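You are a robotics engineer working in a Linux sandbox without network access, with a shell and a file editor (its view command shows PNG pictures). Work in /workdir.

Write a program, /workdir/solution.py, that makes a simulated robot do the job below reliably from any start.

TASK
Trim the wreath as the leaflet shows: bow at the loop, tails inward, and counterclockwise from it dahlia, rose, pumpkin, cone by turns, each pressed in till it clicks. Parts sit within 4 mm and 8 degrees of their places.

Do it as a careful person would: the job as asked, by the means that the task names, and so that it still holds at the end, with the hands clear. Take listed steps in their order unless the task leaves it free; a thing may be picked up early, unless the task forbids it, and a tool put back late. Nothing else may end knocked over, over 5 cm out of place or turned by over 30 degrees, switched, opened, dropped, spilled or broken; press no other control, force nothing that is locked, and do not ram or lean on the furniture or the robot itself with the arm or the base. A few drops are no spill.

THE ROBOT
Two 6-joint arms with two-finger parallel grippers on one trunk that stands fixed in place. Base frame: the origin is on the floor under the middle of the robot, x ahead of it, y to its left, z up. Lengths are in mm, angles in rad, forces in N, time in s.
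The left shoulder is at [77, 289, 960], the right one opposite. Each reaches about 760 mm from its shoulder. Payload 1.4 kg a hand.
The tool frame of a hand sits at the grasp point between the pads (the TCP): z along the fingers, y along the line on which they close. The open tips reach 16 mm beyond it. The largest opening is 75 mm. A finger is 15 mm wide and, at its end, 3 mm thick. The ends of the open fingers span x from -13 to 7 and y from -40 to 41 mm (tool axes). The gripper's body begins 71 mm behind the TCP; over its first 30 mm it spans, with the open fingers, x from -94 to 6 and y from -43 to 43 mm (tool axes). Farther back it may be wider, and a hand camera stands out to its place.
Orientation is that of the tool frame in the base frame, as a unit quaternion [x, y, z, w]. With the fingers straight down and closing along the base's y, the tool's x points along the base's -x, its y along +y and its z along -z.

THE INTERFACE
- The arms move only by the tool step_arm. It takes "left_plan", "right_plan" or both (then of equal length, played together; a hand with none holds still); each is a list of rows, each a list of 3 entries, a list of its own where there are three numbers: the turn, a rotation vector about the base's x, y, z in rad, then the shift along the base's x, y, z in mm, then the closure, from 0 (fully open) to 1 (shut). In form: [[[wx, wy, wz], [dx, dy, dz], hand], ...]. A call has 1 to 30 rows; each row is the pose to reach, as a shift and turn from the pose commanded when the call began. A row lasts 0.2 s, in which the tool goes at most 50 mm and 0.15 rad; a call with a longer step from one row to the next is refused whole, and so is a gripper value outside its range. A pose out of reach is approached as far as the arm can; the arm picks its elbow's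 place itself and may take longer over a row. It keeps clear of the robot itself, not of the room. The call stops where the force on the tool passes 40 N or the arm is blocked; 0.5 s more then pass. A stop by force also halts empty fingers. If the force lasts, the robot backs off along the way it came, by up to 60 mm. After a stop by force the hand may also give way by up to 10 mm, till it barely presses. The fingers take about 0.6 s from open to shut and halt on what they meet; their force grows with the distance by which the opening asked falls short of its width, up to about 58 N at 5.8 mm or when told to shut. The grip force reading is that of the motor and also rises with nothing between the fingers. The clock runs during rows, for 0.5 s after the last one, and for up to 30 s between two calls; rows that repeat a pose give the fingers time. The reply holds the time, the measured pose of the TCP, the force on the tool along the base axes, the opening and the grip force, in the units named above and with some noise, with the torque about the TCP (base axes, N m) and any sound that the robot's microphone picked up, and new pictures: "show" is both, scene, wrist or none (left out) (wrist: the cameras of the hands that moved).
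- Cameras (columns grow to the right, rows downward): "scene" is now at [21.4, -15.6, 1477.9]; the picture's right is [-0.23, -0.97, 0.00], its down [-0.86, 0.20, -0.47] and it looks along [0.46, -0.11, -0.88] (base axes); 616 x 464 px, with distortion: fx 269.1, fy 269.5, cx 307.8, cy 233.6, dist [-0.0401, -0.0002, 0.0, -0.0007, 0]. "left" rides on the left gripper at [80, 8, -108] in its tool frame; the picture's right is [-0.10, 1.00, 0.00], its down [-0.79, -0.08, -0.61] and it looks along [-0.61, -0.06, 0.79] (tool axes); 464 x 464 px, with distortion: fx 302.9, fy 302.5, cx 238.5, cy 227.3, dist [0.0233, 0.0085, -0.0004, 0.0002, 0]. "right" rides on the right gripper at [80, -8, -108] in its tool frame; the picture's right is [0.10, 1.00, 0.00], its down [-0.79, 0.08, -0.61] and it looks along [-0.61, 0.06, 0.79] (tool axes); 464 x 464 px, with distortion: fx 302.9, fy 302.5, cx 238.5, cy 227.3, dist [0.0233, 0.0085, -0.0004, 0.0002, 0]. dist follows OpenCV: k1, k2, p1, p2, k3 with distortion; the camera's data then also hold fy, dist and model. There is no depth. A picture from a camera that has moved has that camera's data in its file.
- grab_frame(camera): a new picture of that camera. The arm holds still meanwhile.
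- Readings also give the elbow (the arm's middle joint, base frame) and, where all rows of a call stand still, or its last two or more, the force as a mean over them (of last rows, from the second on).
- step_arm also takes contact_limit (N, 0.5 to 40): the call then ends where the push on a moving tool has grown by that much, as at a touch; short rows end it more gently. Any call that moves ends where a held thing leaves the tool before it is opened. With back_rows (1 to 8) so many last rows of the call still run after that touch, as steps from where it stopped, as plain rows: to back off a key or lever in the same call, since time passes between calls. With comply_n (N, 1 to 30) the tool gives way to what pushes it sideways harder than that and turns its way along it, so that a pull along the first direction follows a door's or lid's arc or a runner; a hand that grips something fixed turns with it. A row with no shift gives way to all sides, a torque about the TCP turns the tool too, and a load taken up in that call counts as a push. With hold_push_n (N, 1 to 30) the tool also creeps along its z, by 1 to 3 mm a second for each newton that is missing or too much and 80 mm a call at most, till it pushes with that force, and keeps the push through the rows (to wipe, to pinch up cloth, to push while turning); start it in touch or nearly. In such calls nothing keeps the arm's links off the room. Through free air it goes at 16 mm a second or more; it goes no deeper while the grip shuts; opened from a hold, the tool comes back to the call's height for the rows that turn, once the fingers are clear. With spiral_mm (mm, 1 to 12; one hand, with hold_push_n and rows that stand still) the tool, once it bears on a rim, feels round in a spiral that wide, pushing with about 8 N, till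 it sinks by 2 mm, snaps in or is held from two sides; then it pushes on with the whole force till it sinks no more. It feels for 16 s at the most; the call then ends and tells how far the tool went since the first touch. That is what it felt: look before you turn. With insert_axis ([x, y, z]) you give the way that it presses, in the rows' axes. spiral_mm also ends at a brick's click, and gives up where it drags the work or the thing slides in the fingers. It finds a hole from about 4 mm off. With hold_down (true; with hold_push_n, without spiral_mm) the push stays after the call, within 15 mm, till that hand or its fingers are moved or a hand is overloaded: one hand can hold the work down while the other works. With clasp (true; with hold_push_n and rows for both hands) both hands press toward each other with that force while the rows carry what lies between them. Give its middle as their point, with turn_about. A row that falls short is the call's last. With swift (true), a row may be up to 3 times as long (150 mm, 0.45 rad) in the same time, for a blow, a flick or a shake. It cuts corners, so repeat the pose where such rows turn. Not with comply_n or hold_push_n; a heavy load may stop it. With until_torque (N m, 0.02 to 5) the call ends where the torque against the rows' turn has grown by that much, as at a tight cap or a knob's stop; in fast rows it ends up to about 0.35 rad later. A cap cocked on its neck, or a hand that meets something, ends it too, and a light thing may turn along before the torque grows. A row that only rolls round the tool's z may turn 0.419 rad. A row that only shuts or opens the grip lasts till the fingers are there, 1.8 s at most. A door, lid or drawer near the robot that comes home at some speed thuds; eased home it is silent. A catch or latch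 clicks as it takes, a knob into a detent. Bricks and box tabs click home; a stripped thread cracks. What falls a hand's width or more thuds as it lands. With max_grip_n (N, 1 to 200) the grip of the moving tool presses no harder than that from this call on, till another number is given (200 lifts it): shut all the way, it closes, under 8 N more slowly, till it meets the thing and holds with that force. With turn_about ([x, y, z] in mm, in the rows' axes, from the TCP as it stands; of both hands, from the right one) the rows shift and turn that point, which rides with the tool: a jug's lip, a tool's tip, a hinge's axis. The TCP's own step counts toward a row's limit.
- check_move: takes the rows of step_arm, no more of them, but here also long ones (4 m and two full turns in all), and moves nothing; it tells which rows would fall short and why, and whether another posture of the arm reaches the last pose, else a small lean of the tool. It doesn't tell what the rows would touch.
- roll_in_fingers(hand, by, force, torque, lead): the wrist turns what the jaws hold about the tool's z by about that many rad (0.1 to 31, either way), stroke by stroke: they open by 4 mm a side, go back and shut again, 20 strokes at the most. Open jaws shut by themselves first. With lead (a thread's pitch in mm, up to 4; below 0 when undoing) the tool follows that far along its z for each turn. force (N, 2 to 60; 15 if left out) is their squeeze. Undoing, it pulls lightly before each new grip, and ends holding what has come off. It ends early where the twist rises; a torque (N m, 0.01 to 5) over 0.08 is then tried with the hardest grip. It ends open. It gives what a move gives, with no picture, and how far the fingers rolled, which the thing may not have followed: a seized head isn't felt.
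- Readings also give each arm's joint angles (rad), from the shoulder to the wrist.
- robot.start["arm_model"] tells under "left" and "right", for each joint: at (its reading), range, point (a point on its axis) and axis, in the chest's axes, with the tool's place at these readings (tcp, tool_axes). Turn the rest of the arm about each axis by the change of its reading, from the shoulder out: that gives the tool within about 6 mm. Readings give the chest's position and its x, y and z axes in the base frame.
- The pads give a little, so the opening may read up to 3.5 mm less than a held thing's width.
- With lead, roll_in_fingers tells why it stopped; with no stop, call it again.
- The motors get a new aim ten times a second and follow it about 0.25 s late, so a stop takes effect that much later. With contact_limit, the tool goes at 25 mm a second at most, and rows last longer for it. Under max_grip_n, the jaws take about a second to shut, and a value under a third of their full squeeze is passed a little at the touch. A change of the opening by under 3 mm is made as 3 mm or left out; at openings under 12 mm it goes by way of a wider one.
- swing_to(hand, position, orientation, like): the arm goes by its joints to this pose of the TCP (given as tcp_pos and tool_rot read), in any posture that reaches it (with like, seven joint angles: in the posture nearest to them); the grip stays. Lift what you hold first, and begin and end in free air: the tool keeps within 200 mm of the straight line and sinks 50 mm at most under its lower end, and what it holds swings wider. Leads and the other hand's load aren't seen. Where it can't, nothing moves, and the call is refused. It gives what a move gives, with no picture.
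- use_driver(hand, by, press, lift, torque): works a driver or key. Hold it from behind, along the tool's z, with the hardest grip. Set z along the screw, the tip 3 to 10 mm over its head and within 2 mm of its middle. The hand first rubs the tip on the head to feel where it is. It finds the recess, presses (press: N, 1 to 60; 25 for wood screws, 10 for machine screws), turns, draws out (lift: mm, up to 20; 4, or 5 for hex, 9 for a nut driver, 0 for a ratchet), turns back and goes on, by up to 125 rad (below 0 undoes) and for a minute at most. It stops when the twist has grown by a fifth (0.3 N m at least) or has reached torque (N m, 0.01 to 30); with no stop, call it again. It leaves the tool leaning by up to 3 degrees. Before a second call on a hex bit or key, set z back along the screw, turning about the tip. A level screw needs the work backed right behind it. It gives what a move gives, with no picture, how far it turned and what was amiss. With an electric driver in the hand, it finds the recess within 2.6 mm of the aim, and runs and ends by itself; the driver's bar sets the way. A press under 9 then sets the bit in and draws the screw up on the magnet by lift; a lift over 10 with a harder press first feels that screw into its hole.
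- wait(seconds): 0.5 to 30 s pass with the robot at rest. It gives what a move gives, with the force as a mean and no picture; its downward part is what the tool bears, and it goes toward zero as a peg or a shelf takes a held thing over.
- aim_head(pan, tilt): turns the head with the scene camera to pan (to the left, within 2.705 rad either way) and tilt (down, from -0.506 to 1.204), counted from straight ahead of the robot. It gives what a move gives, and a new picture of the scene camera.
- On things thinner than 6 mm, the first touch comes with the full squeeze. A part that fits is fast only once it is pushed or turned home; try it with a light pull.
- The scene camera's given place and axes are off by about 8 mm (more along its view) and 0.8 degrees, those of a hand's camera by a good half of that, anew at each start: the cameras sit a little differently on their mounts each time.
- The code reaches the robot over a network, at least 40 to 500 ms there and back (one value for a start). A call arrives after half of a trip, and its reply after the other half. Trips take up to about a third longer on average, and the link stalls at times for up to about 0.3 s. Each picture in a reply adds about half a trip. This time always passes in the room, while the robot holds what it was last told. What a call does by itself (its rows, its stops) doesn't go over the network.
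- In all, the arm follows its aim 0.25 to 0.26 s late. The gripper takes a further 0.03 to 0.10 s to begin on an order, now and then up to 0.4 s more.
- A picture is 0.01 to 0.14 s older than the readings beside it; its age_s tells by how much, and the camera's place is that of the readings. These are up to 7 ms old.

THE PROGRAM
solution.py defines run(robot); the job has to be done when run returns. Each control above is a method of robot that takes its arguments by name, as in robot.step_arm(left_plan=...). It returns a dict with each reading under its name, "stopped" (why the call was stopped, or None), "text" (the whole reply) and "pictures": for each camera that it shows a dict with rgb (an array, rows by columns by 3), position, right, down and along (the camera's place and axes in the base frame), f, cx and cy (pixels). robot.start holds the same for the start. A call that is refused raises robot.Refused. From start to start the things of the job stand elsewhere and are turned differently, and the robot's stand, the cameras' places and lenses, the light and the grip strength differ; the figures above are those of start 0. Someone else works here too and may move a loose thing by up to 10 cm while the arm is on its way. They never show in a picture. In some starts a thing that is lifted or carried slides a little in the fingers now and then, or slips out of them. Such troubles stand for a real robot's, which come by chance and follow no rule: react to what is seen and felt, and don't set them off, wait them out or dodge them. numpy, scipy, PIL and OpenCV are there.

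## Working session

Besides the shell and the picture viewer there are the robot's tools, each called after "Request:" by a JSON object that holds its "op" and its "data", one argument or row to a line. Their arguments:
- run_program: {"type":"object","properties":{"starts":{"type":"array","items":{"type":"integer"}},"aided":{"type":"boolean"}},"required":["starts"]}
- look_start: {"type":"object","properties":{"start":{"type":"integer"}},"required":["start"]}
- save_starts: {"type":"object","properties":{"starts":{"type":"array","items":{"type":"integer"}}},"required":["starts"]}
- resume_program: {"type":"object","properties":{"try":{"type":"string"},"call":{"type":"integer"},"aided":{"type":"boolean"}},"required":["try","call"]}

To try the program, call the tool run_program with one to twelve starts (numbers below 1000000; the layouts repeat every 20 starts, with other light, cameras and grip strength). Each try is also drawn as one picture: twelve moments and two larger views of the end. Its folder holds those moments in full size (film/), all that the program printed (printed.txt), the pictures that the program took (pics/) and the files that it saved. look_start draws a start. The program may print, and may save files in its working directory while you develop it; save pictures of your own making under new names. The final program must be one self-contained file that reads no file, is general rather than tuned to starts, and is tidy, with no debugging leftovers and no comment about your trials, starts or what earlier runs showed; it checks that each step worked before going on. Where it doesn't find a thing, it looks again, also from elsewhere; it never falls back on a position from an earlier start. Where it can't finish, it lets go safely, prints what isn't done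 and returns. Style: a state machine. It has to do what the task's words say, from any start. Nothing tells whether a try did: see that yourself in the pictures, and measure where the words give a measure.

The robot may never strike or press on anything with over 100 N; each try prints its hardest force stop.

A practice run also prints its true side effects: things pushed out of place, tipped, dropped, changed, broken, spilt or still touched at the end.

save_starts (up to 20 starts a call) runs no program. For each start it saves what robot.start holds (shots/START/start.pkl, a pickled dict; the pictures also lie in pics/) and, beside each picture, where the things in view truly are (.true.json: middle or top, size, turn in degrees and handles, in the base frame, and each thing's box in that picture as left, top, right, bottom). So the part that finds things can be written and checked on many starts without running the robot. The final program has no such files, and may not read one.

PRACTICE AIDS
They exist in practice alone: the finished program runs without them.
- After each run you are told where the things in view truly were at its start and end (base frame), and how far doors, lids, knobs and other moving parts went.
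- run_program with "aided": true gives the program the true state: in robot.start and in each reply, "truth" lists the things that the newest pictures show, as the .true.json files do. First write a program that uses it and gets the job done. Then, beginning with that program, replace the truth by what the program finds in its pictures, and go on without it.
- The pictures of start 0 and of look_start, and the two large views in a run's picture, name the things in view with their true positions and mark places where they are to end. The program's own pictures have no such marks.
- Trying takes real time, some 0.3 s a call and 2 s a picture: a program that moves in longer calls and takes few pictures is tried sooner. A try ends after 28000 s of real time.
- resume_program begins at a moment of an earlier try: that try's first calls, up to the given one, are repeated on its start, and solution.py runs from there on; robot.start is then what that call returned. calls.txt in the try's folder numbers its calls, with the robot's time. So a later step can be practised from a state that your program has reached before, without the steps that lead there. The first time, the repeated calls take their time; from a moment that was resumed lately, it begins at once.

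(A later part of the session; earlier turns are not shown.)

```bash
cd /workdir && cat src/j_sight.py src/k_eyes.py src/k_spot.py
```

```text
# ---------------------------------------------------------------- seeing parts

def soft(value, width):
    return np.clip(0.5 + value / width, 0, 1)


def crinkle(light, plain, sigma):
    """How much the brightness varies on a small scale, among the plain pixels alone."""
    def mean(image, width):
        return blur(image * plain, width) / (blur(plain, width) + 1e-3)
    return mean(np.abs(mean(light, sigma / 3) - mean(light, sigma)), sigma)


def colour_maps(image):
    """How surely each pixel has each of the parts' colours; one half where the dark hands may hide it."""
    red, green, blue = np.moveaxis(blur(image, 0.7), 2, 0)
    total = red + green + blue + 0.06
    hue = (green - blue) / np.maximum(red - blue, 0.02)
    strength = (red - blue) / (red + 0.02)
    chroma = (np.maximum.reduce([red, green, blue]) - np.minimum.reduce([red, green, blue])) / total
    warm = np.minimum(soft(hue - 0.16, 0.1), soft(0.6 - hue, 0.1))
    grey = np.minimum(soft(0.07 - chroma, 0.04), soft(green - 0.3, 0.1))
    petals = crinkle(np.log(image.mean(2) + 0.02), cv2.erode(np.float32(grey > 0.5), disc(1)), 3.0)
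    maps = {"green": soft((green - np.maximum(red, blue)) / total - 0.025, 0.04),
            "red": soft((red - green - 3 * np.maximum(green - blue, 0)) / total - 0.07, 0.08),
            "orange": np.minimum.reduce([warm, soft(strength - 0.54, 0.12), soft(red - 0.4, 0.1)]),
            "brown": np.minimum.reduce([warm, soft(strength - 0.2, 0.12), soft(0.44 - red, 0.16)]),
            "pale": grey * (0.2 + 0.8 * soft(petals - 0.024, 0.02))}
    for name in ("brown", "pale"):
        maps[name] = cv2.morphologyEx(maps[name], cv2.MORPH_CLOSE, disc(2))
    hidden = 0.5 * np.minimum(soft(0.06 - chroma, 0.03), soft(0.36 - green, 0.12))
    return {name: np.maximum(sure, hidden).astype(np.float32) for name, sure in maps.items()}


def hand_mask(view, tool, opening):
    """Where a hand at this pose covers the picture."""
    finger = np.array([(x, opening / 2 + y, z) for z, low, high, thick in FINGER_SECTIONS
                       for x in (low, high) for y in (0, thick)])
    palm = np.array(list(itertools.product([-94.0, 8.0], [-43.0, 43.0], [-88.0, -60.0])))
    mask = np.zeros(view.rgb.shape[:2], np.uint8)
    for corners in (finger, finger * [1, -1, 1], palm):
        cv2.fillConvexPoly(mask, cv2.convexHull(view.project(tool.place(corners)).astype(np.int32)), 1)
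    return cv2.dilate(mask, disc(3)) > 0


class Sight:
    """A view's colours, with the camera's pose in the frame in which a part is sought and how far off that may be."""

    def __init__(self, view, white, hands=(), frame=None, doubt=0.5):
        self.view, self.doubt = view, doubt
        self.camera = view.pose if frame is None else frame.inverse() @ view.pose
        self.image = view.rgb.astype(np.float32) / np.float32(white)
        self.maps = colour_maps(self.image)
        for tool, opening in hands:
            covered = hand_mask(view, tool, opening)
            self.maps["brown"][covered] = self.maps["pale"][covered] = 0.5

    def project(self, points):
        return self.view.pixels((points - self.camera.pos) @ self.camera.rot)

    def scale(self, point):
        """Pixels for a millimetre at this point."""
        return self.view.focal[0] / max(norm(point - self.camera.pos), 30.0)


def outline(part, sight):
    """Points on the visible edges of a part's pieces, with their normals in the picture and their pieces."""
    pieces, scale = part.kind.pieces, sight.scale(part.middle)
    corners = [part.pose.place(piece.corners) for piece in pieces]
    corners = [c[cv2.convexHull(sight.project(c).astype(np.float32), returnPoints=False)[:, 0]] for c in corners]
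    hulls = [sight.project(c) for c in corners]
    sides = [unit(np.roll(hull, -1, 0) - hull) @ [[0, -1], [1, 0]] for hull in hulls]
    found = []
    for i, piece in enumerate(pieces):
        loop = np.vstack([corners[i], corners[i][:1]])
        run = np.r_[0, np.cumsum(norm(np.diff(sight.project(loop), axis=0)))]
        marks = np.arange(0, run[-1], scale * (0.8 + piece.rough))
        points = np.stack([np.interp(marks, run, column) for column in loop.T], 1)
        normals = sides[i][np.searchsorted(run, marks, "right") - 1]
        beside = sight.project(points) + 1.2 * scale * normals
        sightline = points[:, None] + unit(sight.camera.pos - points)[:, None] * np.arange(3.0, 60, 3)[:, None]
        shown = part.distance(sightline).min(1) > -1.3
        for j, other in enumerate(pieces):
            if j != i and other.colour == piece.colour:
                shown &= ((beside[:, None] - hulls[j]) * sides[j]).sum(-1).max(1) > 0
        found.append((points[shown], normals[shown], np.full(shown.sum(), i)))
    return [np.concatenate(column) for column in zip(*found)]


def find_edges(part, sight, reach):
    """For a part's outline: how far out each true edge lies (in mm) and how clear it is."""
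    points, normals, index = outline(part, sight)
    offsets, clear = np.zeros(len(points)), np.zeros(len(points))
    for i, piece in enumerate(part.kind.pieces):
        mine = index == i
        if not mine.any():
            continue
        start, outwards = sight.project(points[mine])[:, None], normals[mine][:, None] * sight.scale(part.middle)
        side = int(4 * (2.6 + piece.rough / 2))
        count = int(4 * (reach + 0.5 + 1.5 * piece.rough)) + side
        steps = np.arange(-count, count + 1) / 4
        profiles = sample(sight.maps[piece.colour], start + outwards * steps[:, None], 0.5)
        kernel = np.sin(np.pi * np.arange(-side, side + 1) / side)
        change = np.lib.stride_tricks.sliding_window_view(profiles, len(kernel), 1) @ (-2 * kernel / np.abs(kernel).sum())
        best = (change - 0.15 * np.abs(steps[side:-side] / steps[-side])).argmax(1)
        found = steps[side + best]
        clear[mine] = soft(change[np.arange(len(best)), best] - 0.58, 0.16) * (best > 0) * (best < change.shape[1] - 1)
        if piece.rough < 1:
            colours = sample(sight.image, start + outwards * (found[:, None] + np.linspace(-2.4, 2.4, 17))[..., None])
            inner, outer = colours[:, :3].mean(1, keepdims=True), colours[:, -3:].mean(1, keepdims=True)
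            contrast = ((inner - outer) ** 2).sum(-1)
            shares = np.clip(((colours[:, 3:-3] - outer) * (inner - outer)).sum(-1) / (contrast + 1e-6), 0, 1)
            found = found + (contrast[:, 0] > 0.02) * 0.3 * (shares - 0.5).sum(1)
        offsets[mine] = found
    return points, normals, index, offsets, clear


def likeness(part, sight, floor=-np.inf):
    """The area of a part's picture that has the due colours, less the area that hasn't: of its head and its stem."""
    labels = np.zeros(sight.image.shape[:2], np.uint8)
    pieces = part.kind.pieces
    for piece in pieces if part.pose.local(sight.camera.pos)[2] > 23 else pieces[::-1]:
        corners = np.maximum(part.pose.place(piece.corners), [-np.inf, -np.inf, floor])
        hull = cv2.convexHull(np.int32(8 * sight.project(corners)))
        cv2.fillConvexPoly(labels, hull, 2 if piece.colour == "green" else 1, shift=3)
    return np.array([(2 * sight.maps[colour][labels == label] - 1).sum() for label, colour
                     in ((1, part.kind.colour), (2, "green"))]) / sight.scale(part.middle) ** 2


@dataclass
class Fit:
    """A part fitted to pictures: the covariance of its turn and shift, and how much of its head and stem was seen."""
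    part: Part
    cover: np.ndarray
    head: float
    stem: float

    @property
    def tilt_doubt(self):
        across = self.part.pose.rot[:, :2 if self.part.kind.round else 3]
        return np.sqrt(np.linalg.eigvalsh(across.T @ self.cover[:3, :3] @ across)[-1])

    @property
    def place_doubt(self):
        return np.sqrt(np.linalg.eigvalsh(self.cover[3:, 3:])[-1])


def spread(angle, shift):
    return np.diag(np.r_[np.broadcast_to(angle, 3), np.broadcast_to(shift, 3)] ** 2)


def fit_part(guess, cover, sights, reaches=(5.0, 4.0, 3.0, 2.0, 1.5, 1.0, 1.0)):
    """Moves a part from a guess, which may be off by this covariance, till its edges lie on those in the pictures."""
    size = 6 + 3 * len(sights)
    prior = np.diag(np.r_[np.zeros(6), np.repeat([sight.doubt ** -2 for sight in sights], 3)])
    prior[:6, :6] = np.linalg.inv(cover)
    roughs = np.array([piece.rough for piece in guess.kind.pieces])
    state, part = np.zeros(size), guess
    for reach in reaches:
        normal, pull, seen = prior.copy(), -prior @ state, []
        for n, sight in enumerate(sights):
            own = slice(6 + 3 * n, 9 + 3 * n)
            moved = part.nudged(np.r_[np.zeros(3), state[own]])
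            points, normals, index, offsets, clear = find_edges(moved, sight, reach)
            shifts = sight.project(points[:, None] + np.eye(3)) - sight.project(points)[:, None]
            outwards = (shifts * normals[:, None]).sum(-1) / sight.scale(part.middle)
            slopes = np.zeros((len(points), size))
            slopes[:, :3], slopes[:, 3:6], slopes[:, own] = np.cross(points - moved.middle, outwards), outwards, outwards
            noise = np.hypot(roughs[index], 0.5 / sight.scale(part.middle))
            agree = clear / (1 + (offsets / (1.5 * noise + 0.5 * (reach - 1))) ** 2)
            weight = agree / (2 * noise + 0.5 * (reach - 1)) ** 2
            normal += slopes.T @ (slopes * weight[:, None])
            pull += slopes.T @ (offsets * weight)
            seen.append((agree, index))
        step = np.linalg.solve(normal, pull)
        state, part = state + step, part.nudged(step[:6])
    agree, index = (np.concatenate(column) for column in zip(*seen))
    head = index >= len(roughs) - len(guess.kind.head)
    return Fit(part, np.linalg.inv(normal)[:6, :6], agree[head].sum() / max(head.sum(), 1), agree[index < 2].sum())


def seen_in_hand(held, sight):
    """Where the hand's own camera sees the tip and the middle of a held part, in millimetres across its view."""
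    part = fit_part(held, spread(0.06, 4.0), [sight]).part
    return sight.project([part.pose.pos, part.middle]) / sight.scale(held.middle)


def postures(kind):
    """Axes in which a part may lie."""
    if kind.round:
        share, yaw = np.linspace(1, -1, 260), 2.4 * np.arange(260)
        return axis_turn(2, yaw) @ axis_turn(1, np.arccos(share))
    yaw, pitch, roll = grid_of(rad(np.arange(0, 360, 12)), rad([-26, -8, 8, 30]), rad([-32, -12, 0, 12, 32, 180]))
    return axis_turn(2, yaw) @ axis_turn(1, pitch) @ axis_turn(0, roll)


def probes(kind):
    """Points about a part's middle that are to show its colour (positive weight), not to show it, or to be green."""
    points = np.random.default_rng(1).uniform(kind.corners.min(0) - 12, kind.corners.max(0) + 12, (4000, 3))
    depth = kind.distance(points)
    inside = points[(depth < (-2 if kind.round else 0.5)) & (points[:, 2] > 24)][:36]
    outside = points[(depth > 5) & (depth < 9) & (points[:, 2] > 20)][:24]
    stem = np.outer([2.0, 7.0, 12.0, 17.0, 20.0], UP)
    return [(0, 1.0, inside), (0, -0.6, outside), (1, 0.5 if kind.round else 0.1, stem)]


def seek_part(kind, sights, centre, reach, sockets=None, expected=None):
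    """The best fit of a part whose middle is within a reach of the centre, however it lies, and its likeness.

    With sockets, the holes that it may stand in, it is sought on the table and is upright in case of doubt.
    An expected part, too, wins in case of doubt.
    """
    cell, rim = 3.0, 21
    count = np.ceil(np.broadcast_to(reach, 3) / cell).astype(int)
    cells = centre + cell * np.stack(np.meshgrid(*[np.arange(-n - rim, n + rim + 1) for n in count], indexing="ij"), -1)
    votes = np.ones((2,) + cells.shape[:3], np.float32)
    for sight in sights:
        head, green = (blur(sight.maps[name], 1.2 * sight.scale(centre)) for name in (kind.colour, "green"))
        both = np.dstack([head, np.maximum(np.minimum(1.4 * green, 1), 0.4 * head)])
        votes = np.minimum(votes, np.moveaxis(sample(both, sight.project(cells), 0.5), -1, 0))
    rots, cells = postures(kind), cells[rim:-rim, rim:-rim, rim:-rim]
    scores = np.zeros((len(rots), *cells.shape[:3]), np.float32)
    for layer, weight, points in probes(kind):
        shifts = rim + np.round((points - kind.waist * UP) @ np.swapaxes(rots, 1, 2) / cell).astype(int).clip(-rim, rim)
        windows = np.lib.stride_tricks.sliding_window_view(votes[layer] * np.float32(weight / len(points)), cells.shape[:3])
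        for shift in np.swapaxes(shifts, 0, 1):
            scores += windows[tuple(shift.T)]
    if sockets is not None:
        above = cells[0, 0, :, 2] + ((kind.corners - kind.waist * UP) @ rots[:, 2].T).min(0)[:, None] - TABLE_Z
        scores -= (0.03 * np.maximum(-3 - above, 0) + 0.004 * np.maximum(above - 7, 0))[:, None, None]
    flat = scores.reshape(len(rots), -1)
    best, places, found = flat.max(1), cells.reshape(-1, 3)[flat.argmax(1)], []

    def worth(part, floor=-np.inf):
        return np.mean([likeness(part, sight, floor) for sight in sights], 0) @ [1.0, 2.0]

    def consider(guess, cover, floor=-np.inf, favour=1.0):
        fit = fit_part(guess, cover, sights)
        if favour == 1 and sockets is not None and kind.round and angle_between(fit.part.axis, UP) < rad(35):
            return
        score = worth(fit.part, floor)
        found.append((score + (favour - 1) * abs(score) + 4 * fit.stem, fit))

    if expected is not None:
        consider(expected, spread(0.15, 4.0), favour=1.05)
    if sockets is not None and kind.round:
        nearest = sockets[norm(sockets - places[0]).argmin()]
        if norm((nearest - places[0])[:2]) < 10:
            consider(Part(kind, Pose(nearest - RACK_DEPTH * UP, rots[0])), spread(0.004, [1.5, 1.5, 0.5]), BOARD_Z, 1.2)
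        else:
            consider(Part(kind, Pose(lift(places[0, :2], TABLE_Z), rots[0])), spread(0.004, [6.0, 6.0, 0.7]), favour=1.15)
    guesses = []
    for attempt in range(4 if kind.round else 40):
        i = best.argmax()
        guesses.append(Part(kind, Pose(places[i] - kind.waist * rots[i, :, 2], rots[i])))
        alike = angle_between(rots[..., 2], rots[i, :, 2]) < 0.4
        best[alike & (kind.round | (angle_between(rots[..., 0], rots[i, :, 0]) < 0.4))] = -np.inf
    for guess in guesses[:2] + sorted(guesses[2:], key=worth)[-4:]:
        consider(guess, spread(0.25, 6.0))
    score, fit = max(found, key=lambda pair: pair[0])
    return fit, score
# ---------------------------------------------------------------- looking round

def table_colour(views, ring):
    """The colour that the table inside the ring has in these pictures of one camera."""
    points = lift(ring.where[:2] + np.array(list(itertools.product(range(-40, 41, 20), repeat=2))), TABLE_Z)
    colours = []
    for view in views:
        shown = view.inside(view.project(points), 3) & ((view.camera == "scene") | in_open_view(view.pose.local(points)))
        colours.append(sample(view.rgb, view.project(points))[shown])
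    return np.median(np.vstack(colours), 0)


def trued_pose(view, pixels, points):
    """The pose near the given one from which the head's camera shows these points at these pixels."""
    doubt = np.r_[rad([0.8] * 3), [8.0] * 3]

    def seen(step):
        return view.pixels(view.pose.nudged(step * doubt).local(points)).ravel()
    slopes = np.stack([seen(step) - seen(0 * step) for step in np.eye(6)], 1)
    step = np.linalg.solve(slopes.T @ slopes + np.eye(6), slopes.T @ (pixels.ravel() - seen(np.zeros(6))))
    return view.pose.nudged(step * doubt)


def spread_out(q, count, first):
    """Indices of joint angles that lie far apart, from the first on and in an order that keeps the way short."""
    weighted = q * [1.5, 1.5, 1.5, 1.0, 1.2, 0.6]
    chosen = [first]
    while len(chosen) < min(count, len(q)):
        chosen.append(norm(weighted[:, None] - weighted[chosen]).min(1).argmax())
    tour = [chosen.pop(0)]
    while chosen:
        tour.append(chosen.pop(np.abs(q[chosen] - q[tour[-1]]).max(1).argmin()))
    return tour


def calibration_tour(pilot, hand):
    """Joint angles from which a hand's camera sees the ring from all sides, and the rack on its side."""
    ring = pilot.room.ring
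    q, cameras = pilot.viewpoints(hand, ring.pose().pos, [230.0, 290.0, 350.0], margin=35)
    seen = in_open_view(cameras.local(ring.holes())).sum(1)
    steep = unit(cameras.pos - ring.pose().pos)[:, 2]
    good = (seen >= 8) & (steep > 0.4)
    tour = list(q[good][spread_out(q[good], 7, (seen + 8 * steep)[good].argmax())]) if good.any() else []
    for rack in pilot.room.racks:
        if (rack.where[1] - ring.where[1]) * HANDS[hand] > 0:
            for end in rack.pose().place([[-90.0, 0, 0], [90.0, 0, 0]]):
                q, cameras = pilot.viewpoints(hand, end, [230.0, 290.0], margin=25)
                seen = sum(worth * in_open_view(cameras.local(board.holes())).sum(1) for board, worth in ((rack, 1.3), (ring, 0.3)))
                tour += [q[(seen + 8 * unit(cameras.pos - end)[:, 2]).argmax()]] if len(q) else []
    return tour


def search_tour(pilot, hand):
    """Joint angles for steep looks over a hand's half of the table."""
    room, tour = pilot.room, []
    edge = room.left if HANDS[hand] > 0 else room.wall
    for share, ahead in ((0.8, -170), (0.8, 0), (0.8, 170), (0.4, 200), (0.4, 0), (0.4, -170), (0, -170), (0, 0), (0, 170)):
        target = lift(room.ring.where[:2] + [ahead, share * (edge - room.ring.where[1])], TABLE_Z)
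        q, cameras = pilot.viewpoints(hand, target, [270.0, 330.0])
        tour += [q[(unit(cameras.pos - target)[:, 2] - 0.1 * norm(q - REST)).argmax()]] if len(q) else []
    return tour


def hidden_cost(planner, cameras, point):
    """How nearly the boards and other parts stand between these cameras and a point."""
    lines = point + unit(cameras - point)[:, None] * np.arange(32.0, 130.0, 8.0)[:, None]
    gaps = np.minimum(table_distance(planner.room, lines), parts_distance(planner.placed() + planner.loose, lines))
    return np.clip(1 - gaps.min(1) / 16, 0, 2)


def close_views(planner, hand, point):
    """Joint angles for four slanted looks at a point of the table; the first two lie far apart."""
    q, cameras = planner.pilot.viewpoints(hand, point, [165.0, 215.0, 275.0])
    if not len(q):
        raise Setback("a part lies beyond the cameras' reach")
    directions = unit(cameras.pos - point)
    costs = ((np.arcsin(directions[:, 2]) - rad(35)) / rad(30)) ** 2 + 2 * hidden_cost(planner, cameras.pos, point)
    costs += 0.15 * norm(q - REST) + stretch(q) + (norm(cameras.pos - point) / 250) ** 4
    order = np.argsort(costs)
    best = order[np.unique(np.round(directions[order] * 8), axis=0, return_index=True)[1]]
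    apart = np.minimum(angle_between(directions[best, None], directions[best]), rad(75)) / rad(22)
    pairs = costs[best, None] + costs[best] - apart
    chosen = list(np.unravel_index(pairs.argmin(), pairs.shape))
    for more in range(2):
        chosen.append((costs[best] - apart[chosen].min(0)).argmin())
    return q[best[chosen]]


def side_view(pilot, hand, sights):
    """Joint angles from which the other hand's camera sees the stem of what this hand holds from a new side, or None."""
    tool = pilot.body.tool(hand)
    part = pilot.loads[hand].on(tool)
    stem = part.pose.place(np.outer([0.0, 10.0, 20.0], UP))
    q, cameras = pilot.viewpoints(OTHER[hand], stem[2], [150.0, 185.0], margin=15)
    directions = unit(cameras.pos - stem[1])
    taken = unit(tool.place([sight.camera.pos for sight in sights]) - stem[1])
    costs = 2 * ((directions @ np.vstack([taken, part.axis]).T) ** 2).sum(1) + 0.1 * norm(q - REST) + stretch(q)
    best = np.argsort(costs)[:300]
    lines = (stem[:, None] + directions[best, None, None] * np.arange(6.0, 100.0, 6.0)[:, None]).reshape(len(best), -1, 3)
    centres, radii = hand_spheres(pilot.body.width(hand))
    gaps = sphere_gaps(lines, np.zeros(lines.shape[1]), tool.place(centres), radii)
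    return q[best[(costs[best] + np.clip(1 - gaps / 6, 0, 2)).argmin()]] if len(q) else None


def hole_view(planner, hand, tool, hole):
    """Joint angles near a tool's pose over a hole, from which its camera sees the hole past what it holds."""
    pilot, model = planner.pilot, planner.body.models[hand]
    back, rise, nod = grid_of(np.arange(-40.0, 81.0, 20.0), np.arange(0.0, 41.0, 20.0), rad(np.arange(-40, 41, 10)))
    rot = tool.rot @ axis_turn(1, nod)
    ahead = unit(np.cross(tool.rot[:, 1], UP))
    tools = lifted(Pose(tool.pos - np.outer(back, ahead), rot), planner.body.width(hand), pilot.loads[hand])
    tools = tools.shifted(np.outer(rise, UP))
    q, cameras = model.joints(tools), tools @ model.mount()
    local = cameras.local(hole[None])[:, 0]
    lines = hole + unit(cameras.pos - hole)[:, None] * np.arange(20.0, 140.0, 6.0)[:, None]
    centres, radii = pilot.spheres(hand, q)
    gaps = np.minimum(sphere_gaps(lines, np.zeros(lines.shape[1]), centres, radii), parts_distance(planner.placed(), lines).min(1))
    costs = norm(q - model.joints(tool)) + 2 * (1 - unit(cameras.pos - hole)[:, 2]) + 3 * np.clip(1 - gaps / 14, 0, 1)
    costs += 20 * np.maximum(np.abs(local[:, :2]).max(1) / np.maximum(local[:, 2], 1) - 0.55, 0)
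    return q[np.where((joint_room(q) > 0) & (pilot.air(hand, q) > 2), costs, np.inf).argmin()]
# ---------------------------------------------------------------- spotting parts from afar

SPOT_Z = 770.0
LOOP = np.array([186.0, 0.0, -10.0])


@dataclass(eq=False)
class Spot:
    """Where a part seems to be, and how much the place looks like it."""
    part: Part
    score: float


def likely_part(view, kind, xy, sockets):
    """A part that shows at this place of the plan: upright in a hole if there is one, else on the table."""
    pixel = view.project(lift([xy], SPOT_Z))
    misses = norm(sockets[:, :2] - view.at_height(pixel, BOARD_Z - RACK_DEPTH + kind.waist)[0, :2])
    if kind.round and misses.min() < 11:
        return Part(kind, Pose(sockets[misses.argmin()] - RACK_DEPTH * UP, np.eye(3)))
    return Part(kind, Pose(view.at_height(pixel, TABLE_Z + 26)[0] - kind.waist * UP, np.eye(3)))


def disc_mean(plan, radius):
    kernel = disc(int(radius / CELL)).astype(np.float32)
    return cv2.filter2D(plan.astype(np.float32), -1, kernel / kernel.sum())


def speckle(image):
    """How much the brightness of plain grey pixels varies in every direction, as among a rose's petals."""
    smooth = blur(image, 0.5)
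    plain = (np.ptp(smooth, axis=2) < 0.085 * (smooth.sum(2) + 0.06)) & (smooth[..., 1] > 0.33)
    plain = cv2.erode(plain.astype(np.float32), np.ones((3, 3), np.uint8))
    light = np.log(smooth.mean(2) + 0.05)
    slopes = [np.tanh(slope / 0.08) * plain for slope in np.gradient(light - cv2.medianBlur(light, 5))]
    xx, xy, yy = (blur(a * b, 2.6) for a, b in itertools.combinations_with_replacement(slopes, 2))
    return np.sqrt(np.maximum((xx + yy) / 2 - np.hypot((xx - yy) / 2, xy), 0))


def kind_plans(view, white):
    """For each kind, a plan of the table that nears 1 where the picture has a blob like it."""
    image = view.rgb.astype(np.float32) / np.float32(white)
    top = from_above(view, image, SPOT_Z)
    maps = {name: np.clip(2 * sure - 1, 0, 1) for name, sure in colour_maps(top).items()}
    plans = {kind: disc_mean(maps[kind.colour], 16) - 0.8 * np.maximum(disc_mean(maps[kind.colour], 44) - 0.25, 0)
             for kind in (DAHLIA, PUMPKIN, CONE)}
    coloured = disc_mean(np.maximum.reduce([maps[kind.colour] for kind in plans]), 34)
    plans[ROSE] = 2.4 * disc_mean(from_above(view, speckle(image), SPOT_Z), 14) - 0.2 - np.maximum(coloured - 0.1, 0)
    plans[BOW] = 2 * disc_mean(maps["red"] * soft(top[..., 2] / (top[..., 0] + 0.02) - 0.33, 0.12), 44)
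    return plans


def spot_parts(view, white, room, sockets, known):
    """Blobs that look like parts, apart from the known ones."""
    plans = kind_plans(view, white)
    rays = lift(GRID, SPOT_Z) - view.pose.pos
    free = (GRID[..., 0] > room.front - 10) & (GRID[..., 1] > room.wall) & (GRID[..., 1] < room.left)
    free &= view.inside(view.project(lift(GRID, SPOT_Z)), 4)
    for back in (0.0, 0.05, 0.1, 0.2, 0.3):
        x, y = np.moveaxis(in_plan(room.leaflet, GRID - back * rays[..., :2]), -1, 0)
        free &= (np.abs(y) > LEAFLET_WIDTH / 2 + 14) | (x < -6 - back * rays[..., 2] * LEAFLET_RISE[0] / LEAFLET_RISE[2])
    for place in view.at_height(view.project([room.ring.pose().place(LOOP), *(part.middle for part in known)]), SPOT_Z):
        free &= norm(GRID - place[:2]) > 28
    spots = []
    for kind in (BOW, PUMPKIN, DAHLIA, CONE, ROSE):
        plan = blur(plans[kind].astype(np.float32), 1.5) * free
        tops = np.argwhere((plan > 0.3) & (plan == cv2.dilate(plan, disc(10))))
        for index in sorted(map(tuple, tops), key=lambda index: -plan[index]):
            if free[index] and (kind is not DAHLIA or plans[BOW][index] < 0.35):
                spots.append(Spot(likely_part(view, kind, GRID[index], sockets), plan[index]))
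                free &= (norm(GRID - GRID[index]) > 26) | (plan[index] < 0.45)
    return spots
```

```bash
cd /workdir && cat src/l_plans.py src/m_insert.py
```

```text
# ---------------------------------------------------------------- choosing grips, seats and passes

ROUNDABOUT = rad(np.arange(0, 360, 10))
PASS_COST = 1.0
PASS_Z = 905.0
FINGER_END = np.array([5.0, 0.0, 16.0])


@dataclass
class Grips:
    """Ways to grip a kind of part: the tool's poses in the part's frame and the widths that the fingers read.

    Grips of a family differ only by a turn about the stem of a round part. Only the firm ones can press it in.
    """
    tools: Pose
    widths: np.ndarray
    families: np.ndarray
    firm: np.ndarray
    costs: np.ndarray

    def held(self, kind, index):
        return Part(kind, self.tools[index].inverse())


@functools.cache
def grips_of(kind):
    if kind.round:
        holds = [(kind.waist * UP, ROUNDABOUT, kind.width, max(5.0, 38.0 - kind.waist), True, 0.0),
                 (13.5 * UP, ROUNDABOUT, 15.0, 11.0, False, 0.3)]
    else:
        holds = [(kind.waist * UP, rad([90, 270]), kind.width, 9.0, True, 0.0),
                 (13.5 * UP, ROUNDABOUT[::3], 15.0, 11.0, False, 0.3),
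                 ([-41.0, 0.0, 23.7], rad([0, 180]), 53.0, 9.0, True, 0.3),
                 ([0.0, 35.0, 32.0], rad([90, 270]), 37.0, 8.0, False, 0.3),
                 ([0.0, -35.0, 32.0], rad([90, 270]), 37.0, 8.0, False, 0.3)]
    columns = []
    for number, (point, yaws, width, depth, firm, cost) in enumerate(holds):
        yaw, lean = grid_of(yaws, np.arange(-180, 180, 5))
        rot = leaning(yaw, rad(lean))
        tools = Pose(point - depth * rot[..., 2], rot)
        centres, radii = hand_spheres(width + 8)
        clear = (kind.distance(tools.place(centres)) - radii).min(1) > 0
        family = 1000 * number + lean + (0 if kind.round else 10000 * yaw)
        columns.append([np.broadcast_to(column, clear.shape + np.shape(column)[1:])[clear]
                        for column in (tools.pos, rot, width, family, firm, cost)])
    pos, rot, widths, families, firm, costs = map(np.concatenate, zip(*columns))
    return Grips(Pose(pos, rot), widths, np.unique(families, return_inverse=True)[1], firm, costs)


def way_up(tools):
    """The steepest direction in which open fingers slide off what lies between them."""
    closing = tools.rot[..., 1]
    return unit(UP - closing[..., 2:] * closing)


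def lifted(tools, opening, load=None):
    """These poses, raised till the hand is in the free air."""
    centres, radii = hand_spheres(opening, load)
    rise = np.maximum(CLUTTER_Z + 14 - (tools.place(centres)[..., 2] - radii).min(-1), 0)
    direction = way_up(tools) if load is None else UP
    return tools.shifted(direction * (rise / direction[..., 2])[..., None])


def backed(tools, distance):
    return tools.shifted(-distance * tools.rot[..., 2])


def tightness(gap):
    return np.exp(-np.maximum(gap, -30) / 3.0)


def stretch(q):
    """A cost that rises to one as a joint nears its limit or the arm its full length."""
    room = np.minimum(joint_room(q), (q[..., 2] - ELBOW_STRAIGHT) ** 2 / 2)
    return np.exp(-np.maximum(room, -1) / 0.1)


@dataclass
class Grasp:
    """A planned pose of a hand, how far it opens there and how it then holds the part."""
    hand: str
    tool: Pose
    opening: float
    width: float
    held: Part
    cost: float


class Planner:
    """Rates poses of the hands among the things on the table; a lower cost is better."""

    def __init__(self, pilot):
        self.pilot, self.body, self.room = pilot, pilot.body, pilot.room
        self.filled = set()
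        self.loose = []

    def placed(self):
        return [seated(self.room.ring, hole) for hole in sorted(self.filled)]

    def free_holes(self, kind):
        return [hole for hole, due in enumerate(HOLE_KINDS) if due is kind and hole not in self.filled]

    def hole_of(self, part):
        """The hole in which a loose part stands as it should, or None."""
        for hole in self.free_holes(part.kind):
            seat = seated(self.room.ring, hole)
            askew = angle_between(part.axis, UP) if part.kind.round else part.pose.gap(seat.pose)[1]
            if norm((part.middle - seat.middle) * [1, 1, 0.5]) < 4.5 and askew < rad(10 if part.kind.round else 6):
                return hole
        return None

    def sockets(self):
        free = np.delete(self.room.ring.holes(), sorted(self.filled), 0)
        return np.vstack([free] + [rack.holes() for rack in self.room.racks])

    def pose_costs(self, hand, tools, openings):
        """For a hand that comes down to these poses out of the free air."""
        model = self.body.models[hand]
        costs, openings = np.zeros(len(tools.pos)), np.broadcast_to(openings, len(tools.pos))
        good = np.flatnonzero((tools.rot[:, 2, 2] < -0.4) & (np.abs(tools.rot[:, 2, 1]) < 0.55))
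        good = good[joint_room(model.joints(tools[good])) > 0]
        for above in (True, False):
            q = model.joints(lifted(tools[good], openings[good]) if above else tools[good])
            centres, radii = arm_spheres(model, q, openings[good])
            fixed = np.minimum(room_distance(self.room, centres), np.inf if above else table_distance(self.room, centres))
            fixed = np.minimum((fixed - radii).min(1), own_arm_gap(hand, q, centres, radii))
            costs[good] = np.maximum(costs[good], tightness(fixed) + stretch(q))
            good, centres = (values[(fixed > -1) & (joint_room(q) > 0)] for values in (good, centres))
        swept = centres[:, None] + way_up(tools[good])[:, None, None] * np.array([0.0, 12.0, 26.0])[:, None, None]
        placed, loose = ((parts_distance(parts, swept) - radii).min((1, 2)) for parts in (self.placed(), self.loose))
        costs[good] += tightness(placed) + tightness(0.6 * loose + 2)
        return np.where(np.isin(np.arange(len(costs)), good), costs, np.inf)

    def seat_costs(self, hand, hole, tools, widths):
        """For setting a part into a hole; a lean of about 30 degrees shows the peg and presses well."""
        ring = self.room.ring
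        nearness = norm(ring.holes()[:, :2] - arm_base(OTHER[hand])[:2]) - norm(ring.holes()[:, :2] - arm_base(hand)[:2])
        better_left = 0.002 * (nearness[self.free_holes(HOLE_KINDS[hole])].max() - nearness[hole])
        lean = np.arctan2(-tools.rot[:, 2, 0], -tools.rot[:, 2, 2])
        cramped = np.minimum(tightness(self.finger_room(tools, widths) - 1), 0.5)
        return self.pose_costs(hand, tools.shifted(5 * UP), widths + 8) + min(better_left, 0.5) + (lean - rad(28)) ** 2 + cramped

    @staticmethod
    def finger_room(tools, widths):
        """How far the fingertips stay above the ring."""
        lowest = -6 * np.abs(tools.rot[..., 2, 0]) - (widths / 2 + 2.5) * np.abs(tools.rot[..., 2, 1]) + 16 * tools.rot[..., 2, 2]
        return tools.pos[..., 2] + lowest - BOARD_Z

    def grip_costs(self, hand, kind):
        """For each grip, the cost of setting a part that this hand holds so into the best of its holes."""
        grips = grips_of(kind)
        best = np.full(grips.families.max() + 1, np.inf)
        for hole in self.free_holes(kind):
            tools = seated(self.room.ring, hole).pose @ grips.tools[grips.firm]
            np.minimum.at(best, grips.families[grips.firm], self.seat_costs(hand, hole, tools, grips.widths[grips.firm]))
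        return best[grips.families] + grips.costs

    def best_seat(self, hand, held):
        """The cost, the hole and the part's axes there for what a hand holds."""
        options = []
        for hole in self.free_holes(held.kind):
            seat = seated(self.room.ring, hole).pose
            yaws = rad(np.arange(0, 360, 4) if held.kind.round else np.linspace(-3, 3, 5))
            rots = seat.rot @ axis_turn(2, yaws)
            tools = Pose(seat.pos, rots) @ held.pose.inverse()
            costs = self.seat_costs(hand, hole, tools, self.body.width(hand)) + (0 if held.kind.round else 200 * yaws ** 2)
            options.append((costs.min(), hole, rots[costs.argmin()]))
        return min(options, key=lambda option: option[0])

    def best_press(self, crown, opening):
        """The hand and its pose for pressing with the fingertips on the top of a part."""
        swing, lean = grid_of(rad(np.arange(-180, 180, 15)), rad(np.arange(0, 61, 5)))
        tools = Pose(crown - apply(leaning(swing, lean), FINGER_END), leaning(swing, lean))
        costs = {hand: self.pose_costs(hand, tools, opening) + (lean / rad(45)) ** 2 for hand in HANDS}
        hand = min(HANDS, key=lambda hand: costs[hand].min())
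        return hand, tools[costs[hand].argmin()]

    def best_grasp(self, hand, part, shunned=()):
        """How a hand best takes a part from the table; a lying one may be met askew."""
        kind, grips = part.kind, grips_of(part.kind)
        upright = kind.round and angle_between(part.axis, UP) < rad(20)
        if kind.round and not upright:
            part = Part(kind, Pose(part.pose.pos, frame(part.axis, np.cross(UP, part.axis))))
        passed = PASS_COST + min(self.grip_costs(OTHER[hand], kind).min(), PASS_COST + 0.5)
        onward = np.minimum(self.grip_costs(hand, kind), passed + grips.costs)
        skews, rolls, shorts = (([0], [0], [0.0]) if upright else (range(-45, 46, 15), [0], [0.0, 3.5]) if kind.round
                                else (range(-15, 16, 15), range(-45, 46, 15), [0.0]))
        downward = (part.pose @ grips.tools).rot[:, 2, 2] < -0.1
        index, skew, roll, margin, short = grid_of(np.flatnonzero(downward & (grips.firm | (not kind.round))),
                                                   rad(skews), rad(rolls), [11.0, 20.0], shorts)
        tools = part.pose @ grips.tools[index]
        rot = axis_turn(2, skew) @ tools.rot @ axis_turn(0, roll)
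        tools = backed(Pose(backed(tools, -6.0).pos, rot), (6.0 + short - 14 * np.abs(np.sin(roll)))[:, None])
        openings = np.minimum(grips.widths[index] + margin, FULL_OPENING)
        costs = self.pose_costs(hand, tools, openings) + onward[index] + (skew ** 2 + roll ** 2) / rad(35) ** 2 + short / 12
        good = np.flatnonzero(np.isfinite(costs))
        centres, radii = hand_spheres(openings[good])
        costs[good] += tightness((part.distance(tools[good].place(centres)) - radii).min(1))
        for tool in shunned:
            costs[good] += np.exp(-(tools[good].gap(tool)[1] / 0.3) ** 2) * (tools[good].gap(tool)[0] < 20)
        i = costs.argmin()
        return Grasp(hand, tools[i], openings[i], grips.widths[index[i]], part.on(tools[i].inverse()), costs[i])

    def best_pass(self, giver, held):
        """The best pass of a part to the other hand, for that hand to set it in or to pass it back; or None."""
        taker, grips, width = OTHER[giver], grips_of(held.kind), self.body.width(giver)
        options = list(itertools.islice(self.passes(giver, held, width, self.grip_costs(taker, held.kind)), 1))
        back, facing = self.grip_costs(giver, held.kind), grips.tools.rot[:, :, 2]
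        alike = facing @ (-UP if held.kind.round else facing[back.argmin()])
        for option in itertools.islice(self.passes(giver, held, width, grips.costs + np.maximum(alike + 0.3, 0)), 6):
            if any(other[1].cost < PASS_COST + back.min() + 0.9 for other in options):
                break
            grasp = option[1]
            second = next(self.passes(taker, grasp.held, grasp.width, back), None)
            grasp.cost += PASS_COST + (second[1].cost if second else 3.0)
            options.append(option)
        return min(options, key=lambda option: option[1].cost, default=None)

    def passes(self, giver, held, width, costs):
        """Passes above the ring into different grips of these costs, the best first: the giver's pose and the grasp."""
        taker, grips = OTHER[giver], grips_of(held.kind)
        index = np.flatnonzero(costs < 4)[::2 if held.kind.round else 1]
        tools, gaps = held.pose @ grips.tools, np.full(len(costs), np.inf)
        for mine, my_back, theirs, their_back in ((0, 0, 14, 0), (12, 0, 0, 0), (0, 0, 14, 12), (12, 12, 0, 0),
                                                  (0, 0, 14, 30), (12, 30, 0, 0)):
            centres, radii = hand_spheres(grips.widths[index] + theirs)
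            centres = (backed(tools[index], their_back).place(centres) + my_back * UP).astype(np.float32)
            gaps[index] = np.minimum(gaps[index], sphere_gaps(centres, radii, *map(np.float32, hand_spheres(width + mine))))
            index = index[gaps[index] > 0.5]
        costs = costs + 1.5 * tightness(gaps)
        middle = lift(self.room.ring.where[:2], PASS_Z)
        swing, lean, roll, nearer = grid_of(rad(np.arange(-50, 51, 25)), rad(np.arange(10, 111, 20)),
                                            rad(np.arange(-120, 121, 24)), [0.0, 60.0])
        givers = Pose(middle - np.outer(nearer, [1.0, 0.0, -0.4]), leaning(outward(giver, middle) + swing, lean, roll))
        givers = givers[joint_room(self.body.models[giver].joints(backed(givers, 55))) > 0.05]
        q = self.body.models[giver].joints(givers)
        good = (joint_room(q) > 0.05) & (self.pilot.air(giver, q, mind_other=False) > 5)
        which, index = grid_of(np.flatnonzero(good), index[np.argsort(costs[index])[:120]])
        takers = givers[which] @ tools[index]
        taken, before = (self.body.models[taker].joints(backed(takers, distance)) for distance in (0, 55))
        costs = costs[index] + stretch(q[which]) + np.maximum(stretch(taken), stretch(before))
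        costs[np.minimum(joint_room(taken), joint_room(before)) < 0] = np.inf
        for attempt in range(600 if len(costs) else 0):
            i = costs.argmin()
            if np.isfinite(costs[i]) and self._arms_clear(giver, q[which[i]], taken[i]):
                width = grips.widths[index[i]]
                yield givers[which[i]], Grasp(taker, takers[i], width + 14, width, grips.held(held.kind, index[i]), costs[i])
                costs[tools.gap(tools[index[i]])[1][index] < 0.4] = np.inf
            costs[i] = np.inf

    def _arms_clear(self, giver, q, taken):
        """Whether the taker is in the free air and each arm's links are clear of the other arm."""
        taker = OTHER[giver]
        return (self.pilot.air(taker, taken, mind_other=False) > 5
                and sphere_gaps(*link_spheres(giver, q), *self.pilot.spheres(taker, taken)) > 8
                and sphere_gaps(*link_spheres(taker, taken), *self.pilot.spheres(giver, q)) > 8)
# ---------------------------------------------------------------- putting a peg into its hole

SLANT = 0.27


class Touch:
    """Brings a point of a tool down on a place and pushes there.

    The joints are soft: a push is made by aiming them beyond their place, and has to be taken back the same way.
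    """

    def __init__(self, body, hand, point, rot, place):
        self.body, self.hand, self.point, self.rot, self.place = body, hand, point, rot, place
        self.aim = None

    def offset(self):
        return self.body.tool(self.hand).place(self.point) - self.place

    def joints(self, xy, height):
        return self.body.models[self.hand].joints(Pose(self.place + lift(xy, height) - self.rot @ self.point, self.rot))

    def go(self, *path, pace=0.25):
        """Takes back any push and moves on through these joint angles."""
        path = path if self.aim is None else (self.body.q(self.hand), *path)
        start, self.aim = self.aim, None
        if self.body.follow(self.hand, path, pace=pace, rest=1, start=start):
            raise Setback(f"the {self.hand} hand was stopped at the ring")

    def push(self, force, sink=0.0, slant=0.0):
        """Aims so much lower and pushes down; tells whether the push stands."""
        q, (*xy, height) = self.body.q(self.hand), self.offset()
        lower = q + self.joints(xy, height - sink) - self.joints(xy, height)
        aim = lower + force * joint_strain(self.hand, q, self.point, slant)
        stopped = self.body.follow(self.hand, [lower, aim] if sink else [aim], pace=0.12 + force / 100, rest=1, start=self.aim)
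        self.aim = None if stopped else aim
        return not stopped

    def press(self, most, height):
        """Pushes harder and harder, then eases off to a height; tells whether something clicked.

        Long steps against a thing would count as a blocked arm, so they are kept short.
        """
        clicks, start, q = self.body.clicks, self.offset(), self.body.q(self.hand)
        give = forward(self.hand, q)[0].gap(forward(self.hand, q + joint_strain(self.hand, q, self.point, SLANT))[0])[0]
        for force in np.arange(5.0, most + 1, min(4.0, 17 / give)):
            stands = self.push(force, slant=SLANT)
            note("PRESS", force, self.offset(), self.body.force(self.hand), "give", give)  #dev
            if self.body.clicks > clicks or not stands or norm((self.offset() - start)[:2]) > 12:
                break
        self.go(self.joints(start[:2], height), pace=0.5)
        return self.body.clicks > clicks


class Insertion(Touch):
    """Feels for a hole with the peg of a held part, keeping a map of where the hole may still be."""
    STEP = 0.25
    CAPTURE = 1.1

    def __init__(self, body, hand, held, rot, hole):
        super().__init__(body, hand, held.pose.pos, rot, hole)
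        self.touches = []
        self.places = square_grid(8.0, self.STEP)
        self.chances = sum(np.exp(-(norm(self.places) / width) ** 2 / 2) / width ** 3 for width in (1.3, 3.0))

    @property
    def surface(self):
        return np.median(self.touches) if self.touches else 0.0

    def depth(self):
        return self.surface - self.offset()[2]

    def hover(self, xy):
        height = self.surface + (2.5 if self.touches else 3.5)
        rise = [self.joints(self.offset()[:2], self.surface + 8)] if self.depth() > -6 else []
        self.go(*rise, self.joints(xy, self.surface + 8), self.joints(xy, height))
        for attempt in range(3):
            if norm(self.offset()[:2] - xy) > 0.7 or self.offset()[2] > height + 2:
                self.go(self.joints(xy, height))

    def peck(self):
        """Sets the peg down where the hole most likely is; tells whether it went in."""
        likely = blur(self.chances, 0.9 / self.STEP)
        onward = unit((self.place - arm_base(self.hand))[:2])
        self.hover(self.places[np.unravel_index(likely.argmax(), likely.shape)] - 0.5 * onward)
        before = self.offset()
        self.push(3.0, sink=4.0 - self.depth())
        for force in (4.5, 6.0):
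            if self.depth() < 6 and (self.depth() > 2.5 or self.body.force(self.hand)[2] < 2.3):
                note("  partly", self.offset(), self.body.force(self.hand))  #dev
                self.push(force, sink=2.0)
        after = self.offset()
        note("PECK", before, after, "surface", self.surface, self.body.force(self.hand))  #dev
        if self.depth() > 5:
            return True
        self.touches.append(after[2])
        slide = after[:2] - before[:2]
        along = np.clip((self.places - before[:2]) @ slide / (slide @ slide + 1e-6), 0, 1)
        passed = norm(self.places - before[:2] - along[..., None] * slide)
        self.chances *= 1 - 0.85 * np.exp(-(passed / self.CAPTURE) ** 2 / 1.4)
        return False

    def lower(self, room):
        """Sinks the peg as far as the fingers have room."""
        self.go(self.joints(self.offset()[:2], max(-room, 0) - PEG_LENGTH - 1))

    def withdraw(self):
        self.go(*(self.joints(self.offset()[:2], height) for height in (10.0, 25.0)))
```

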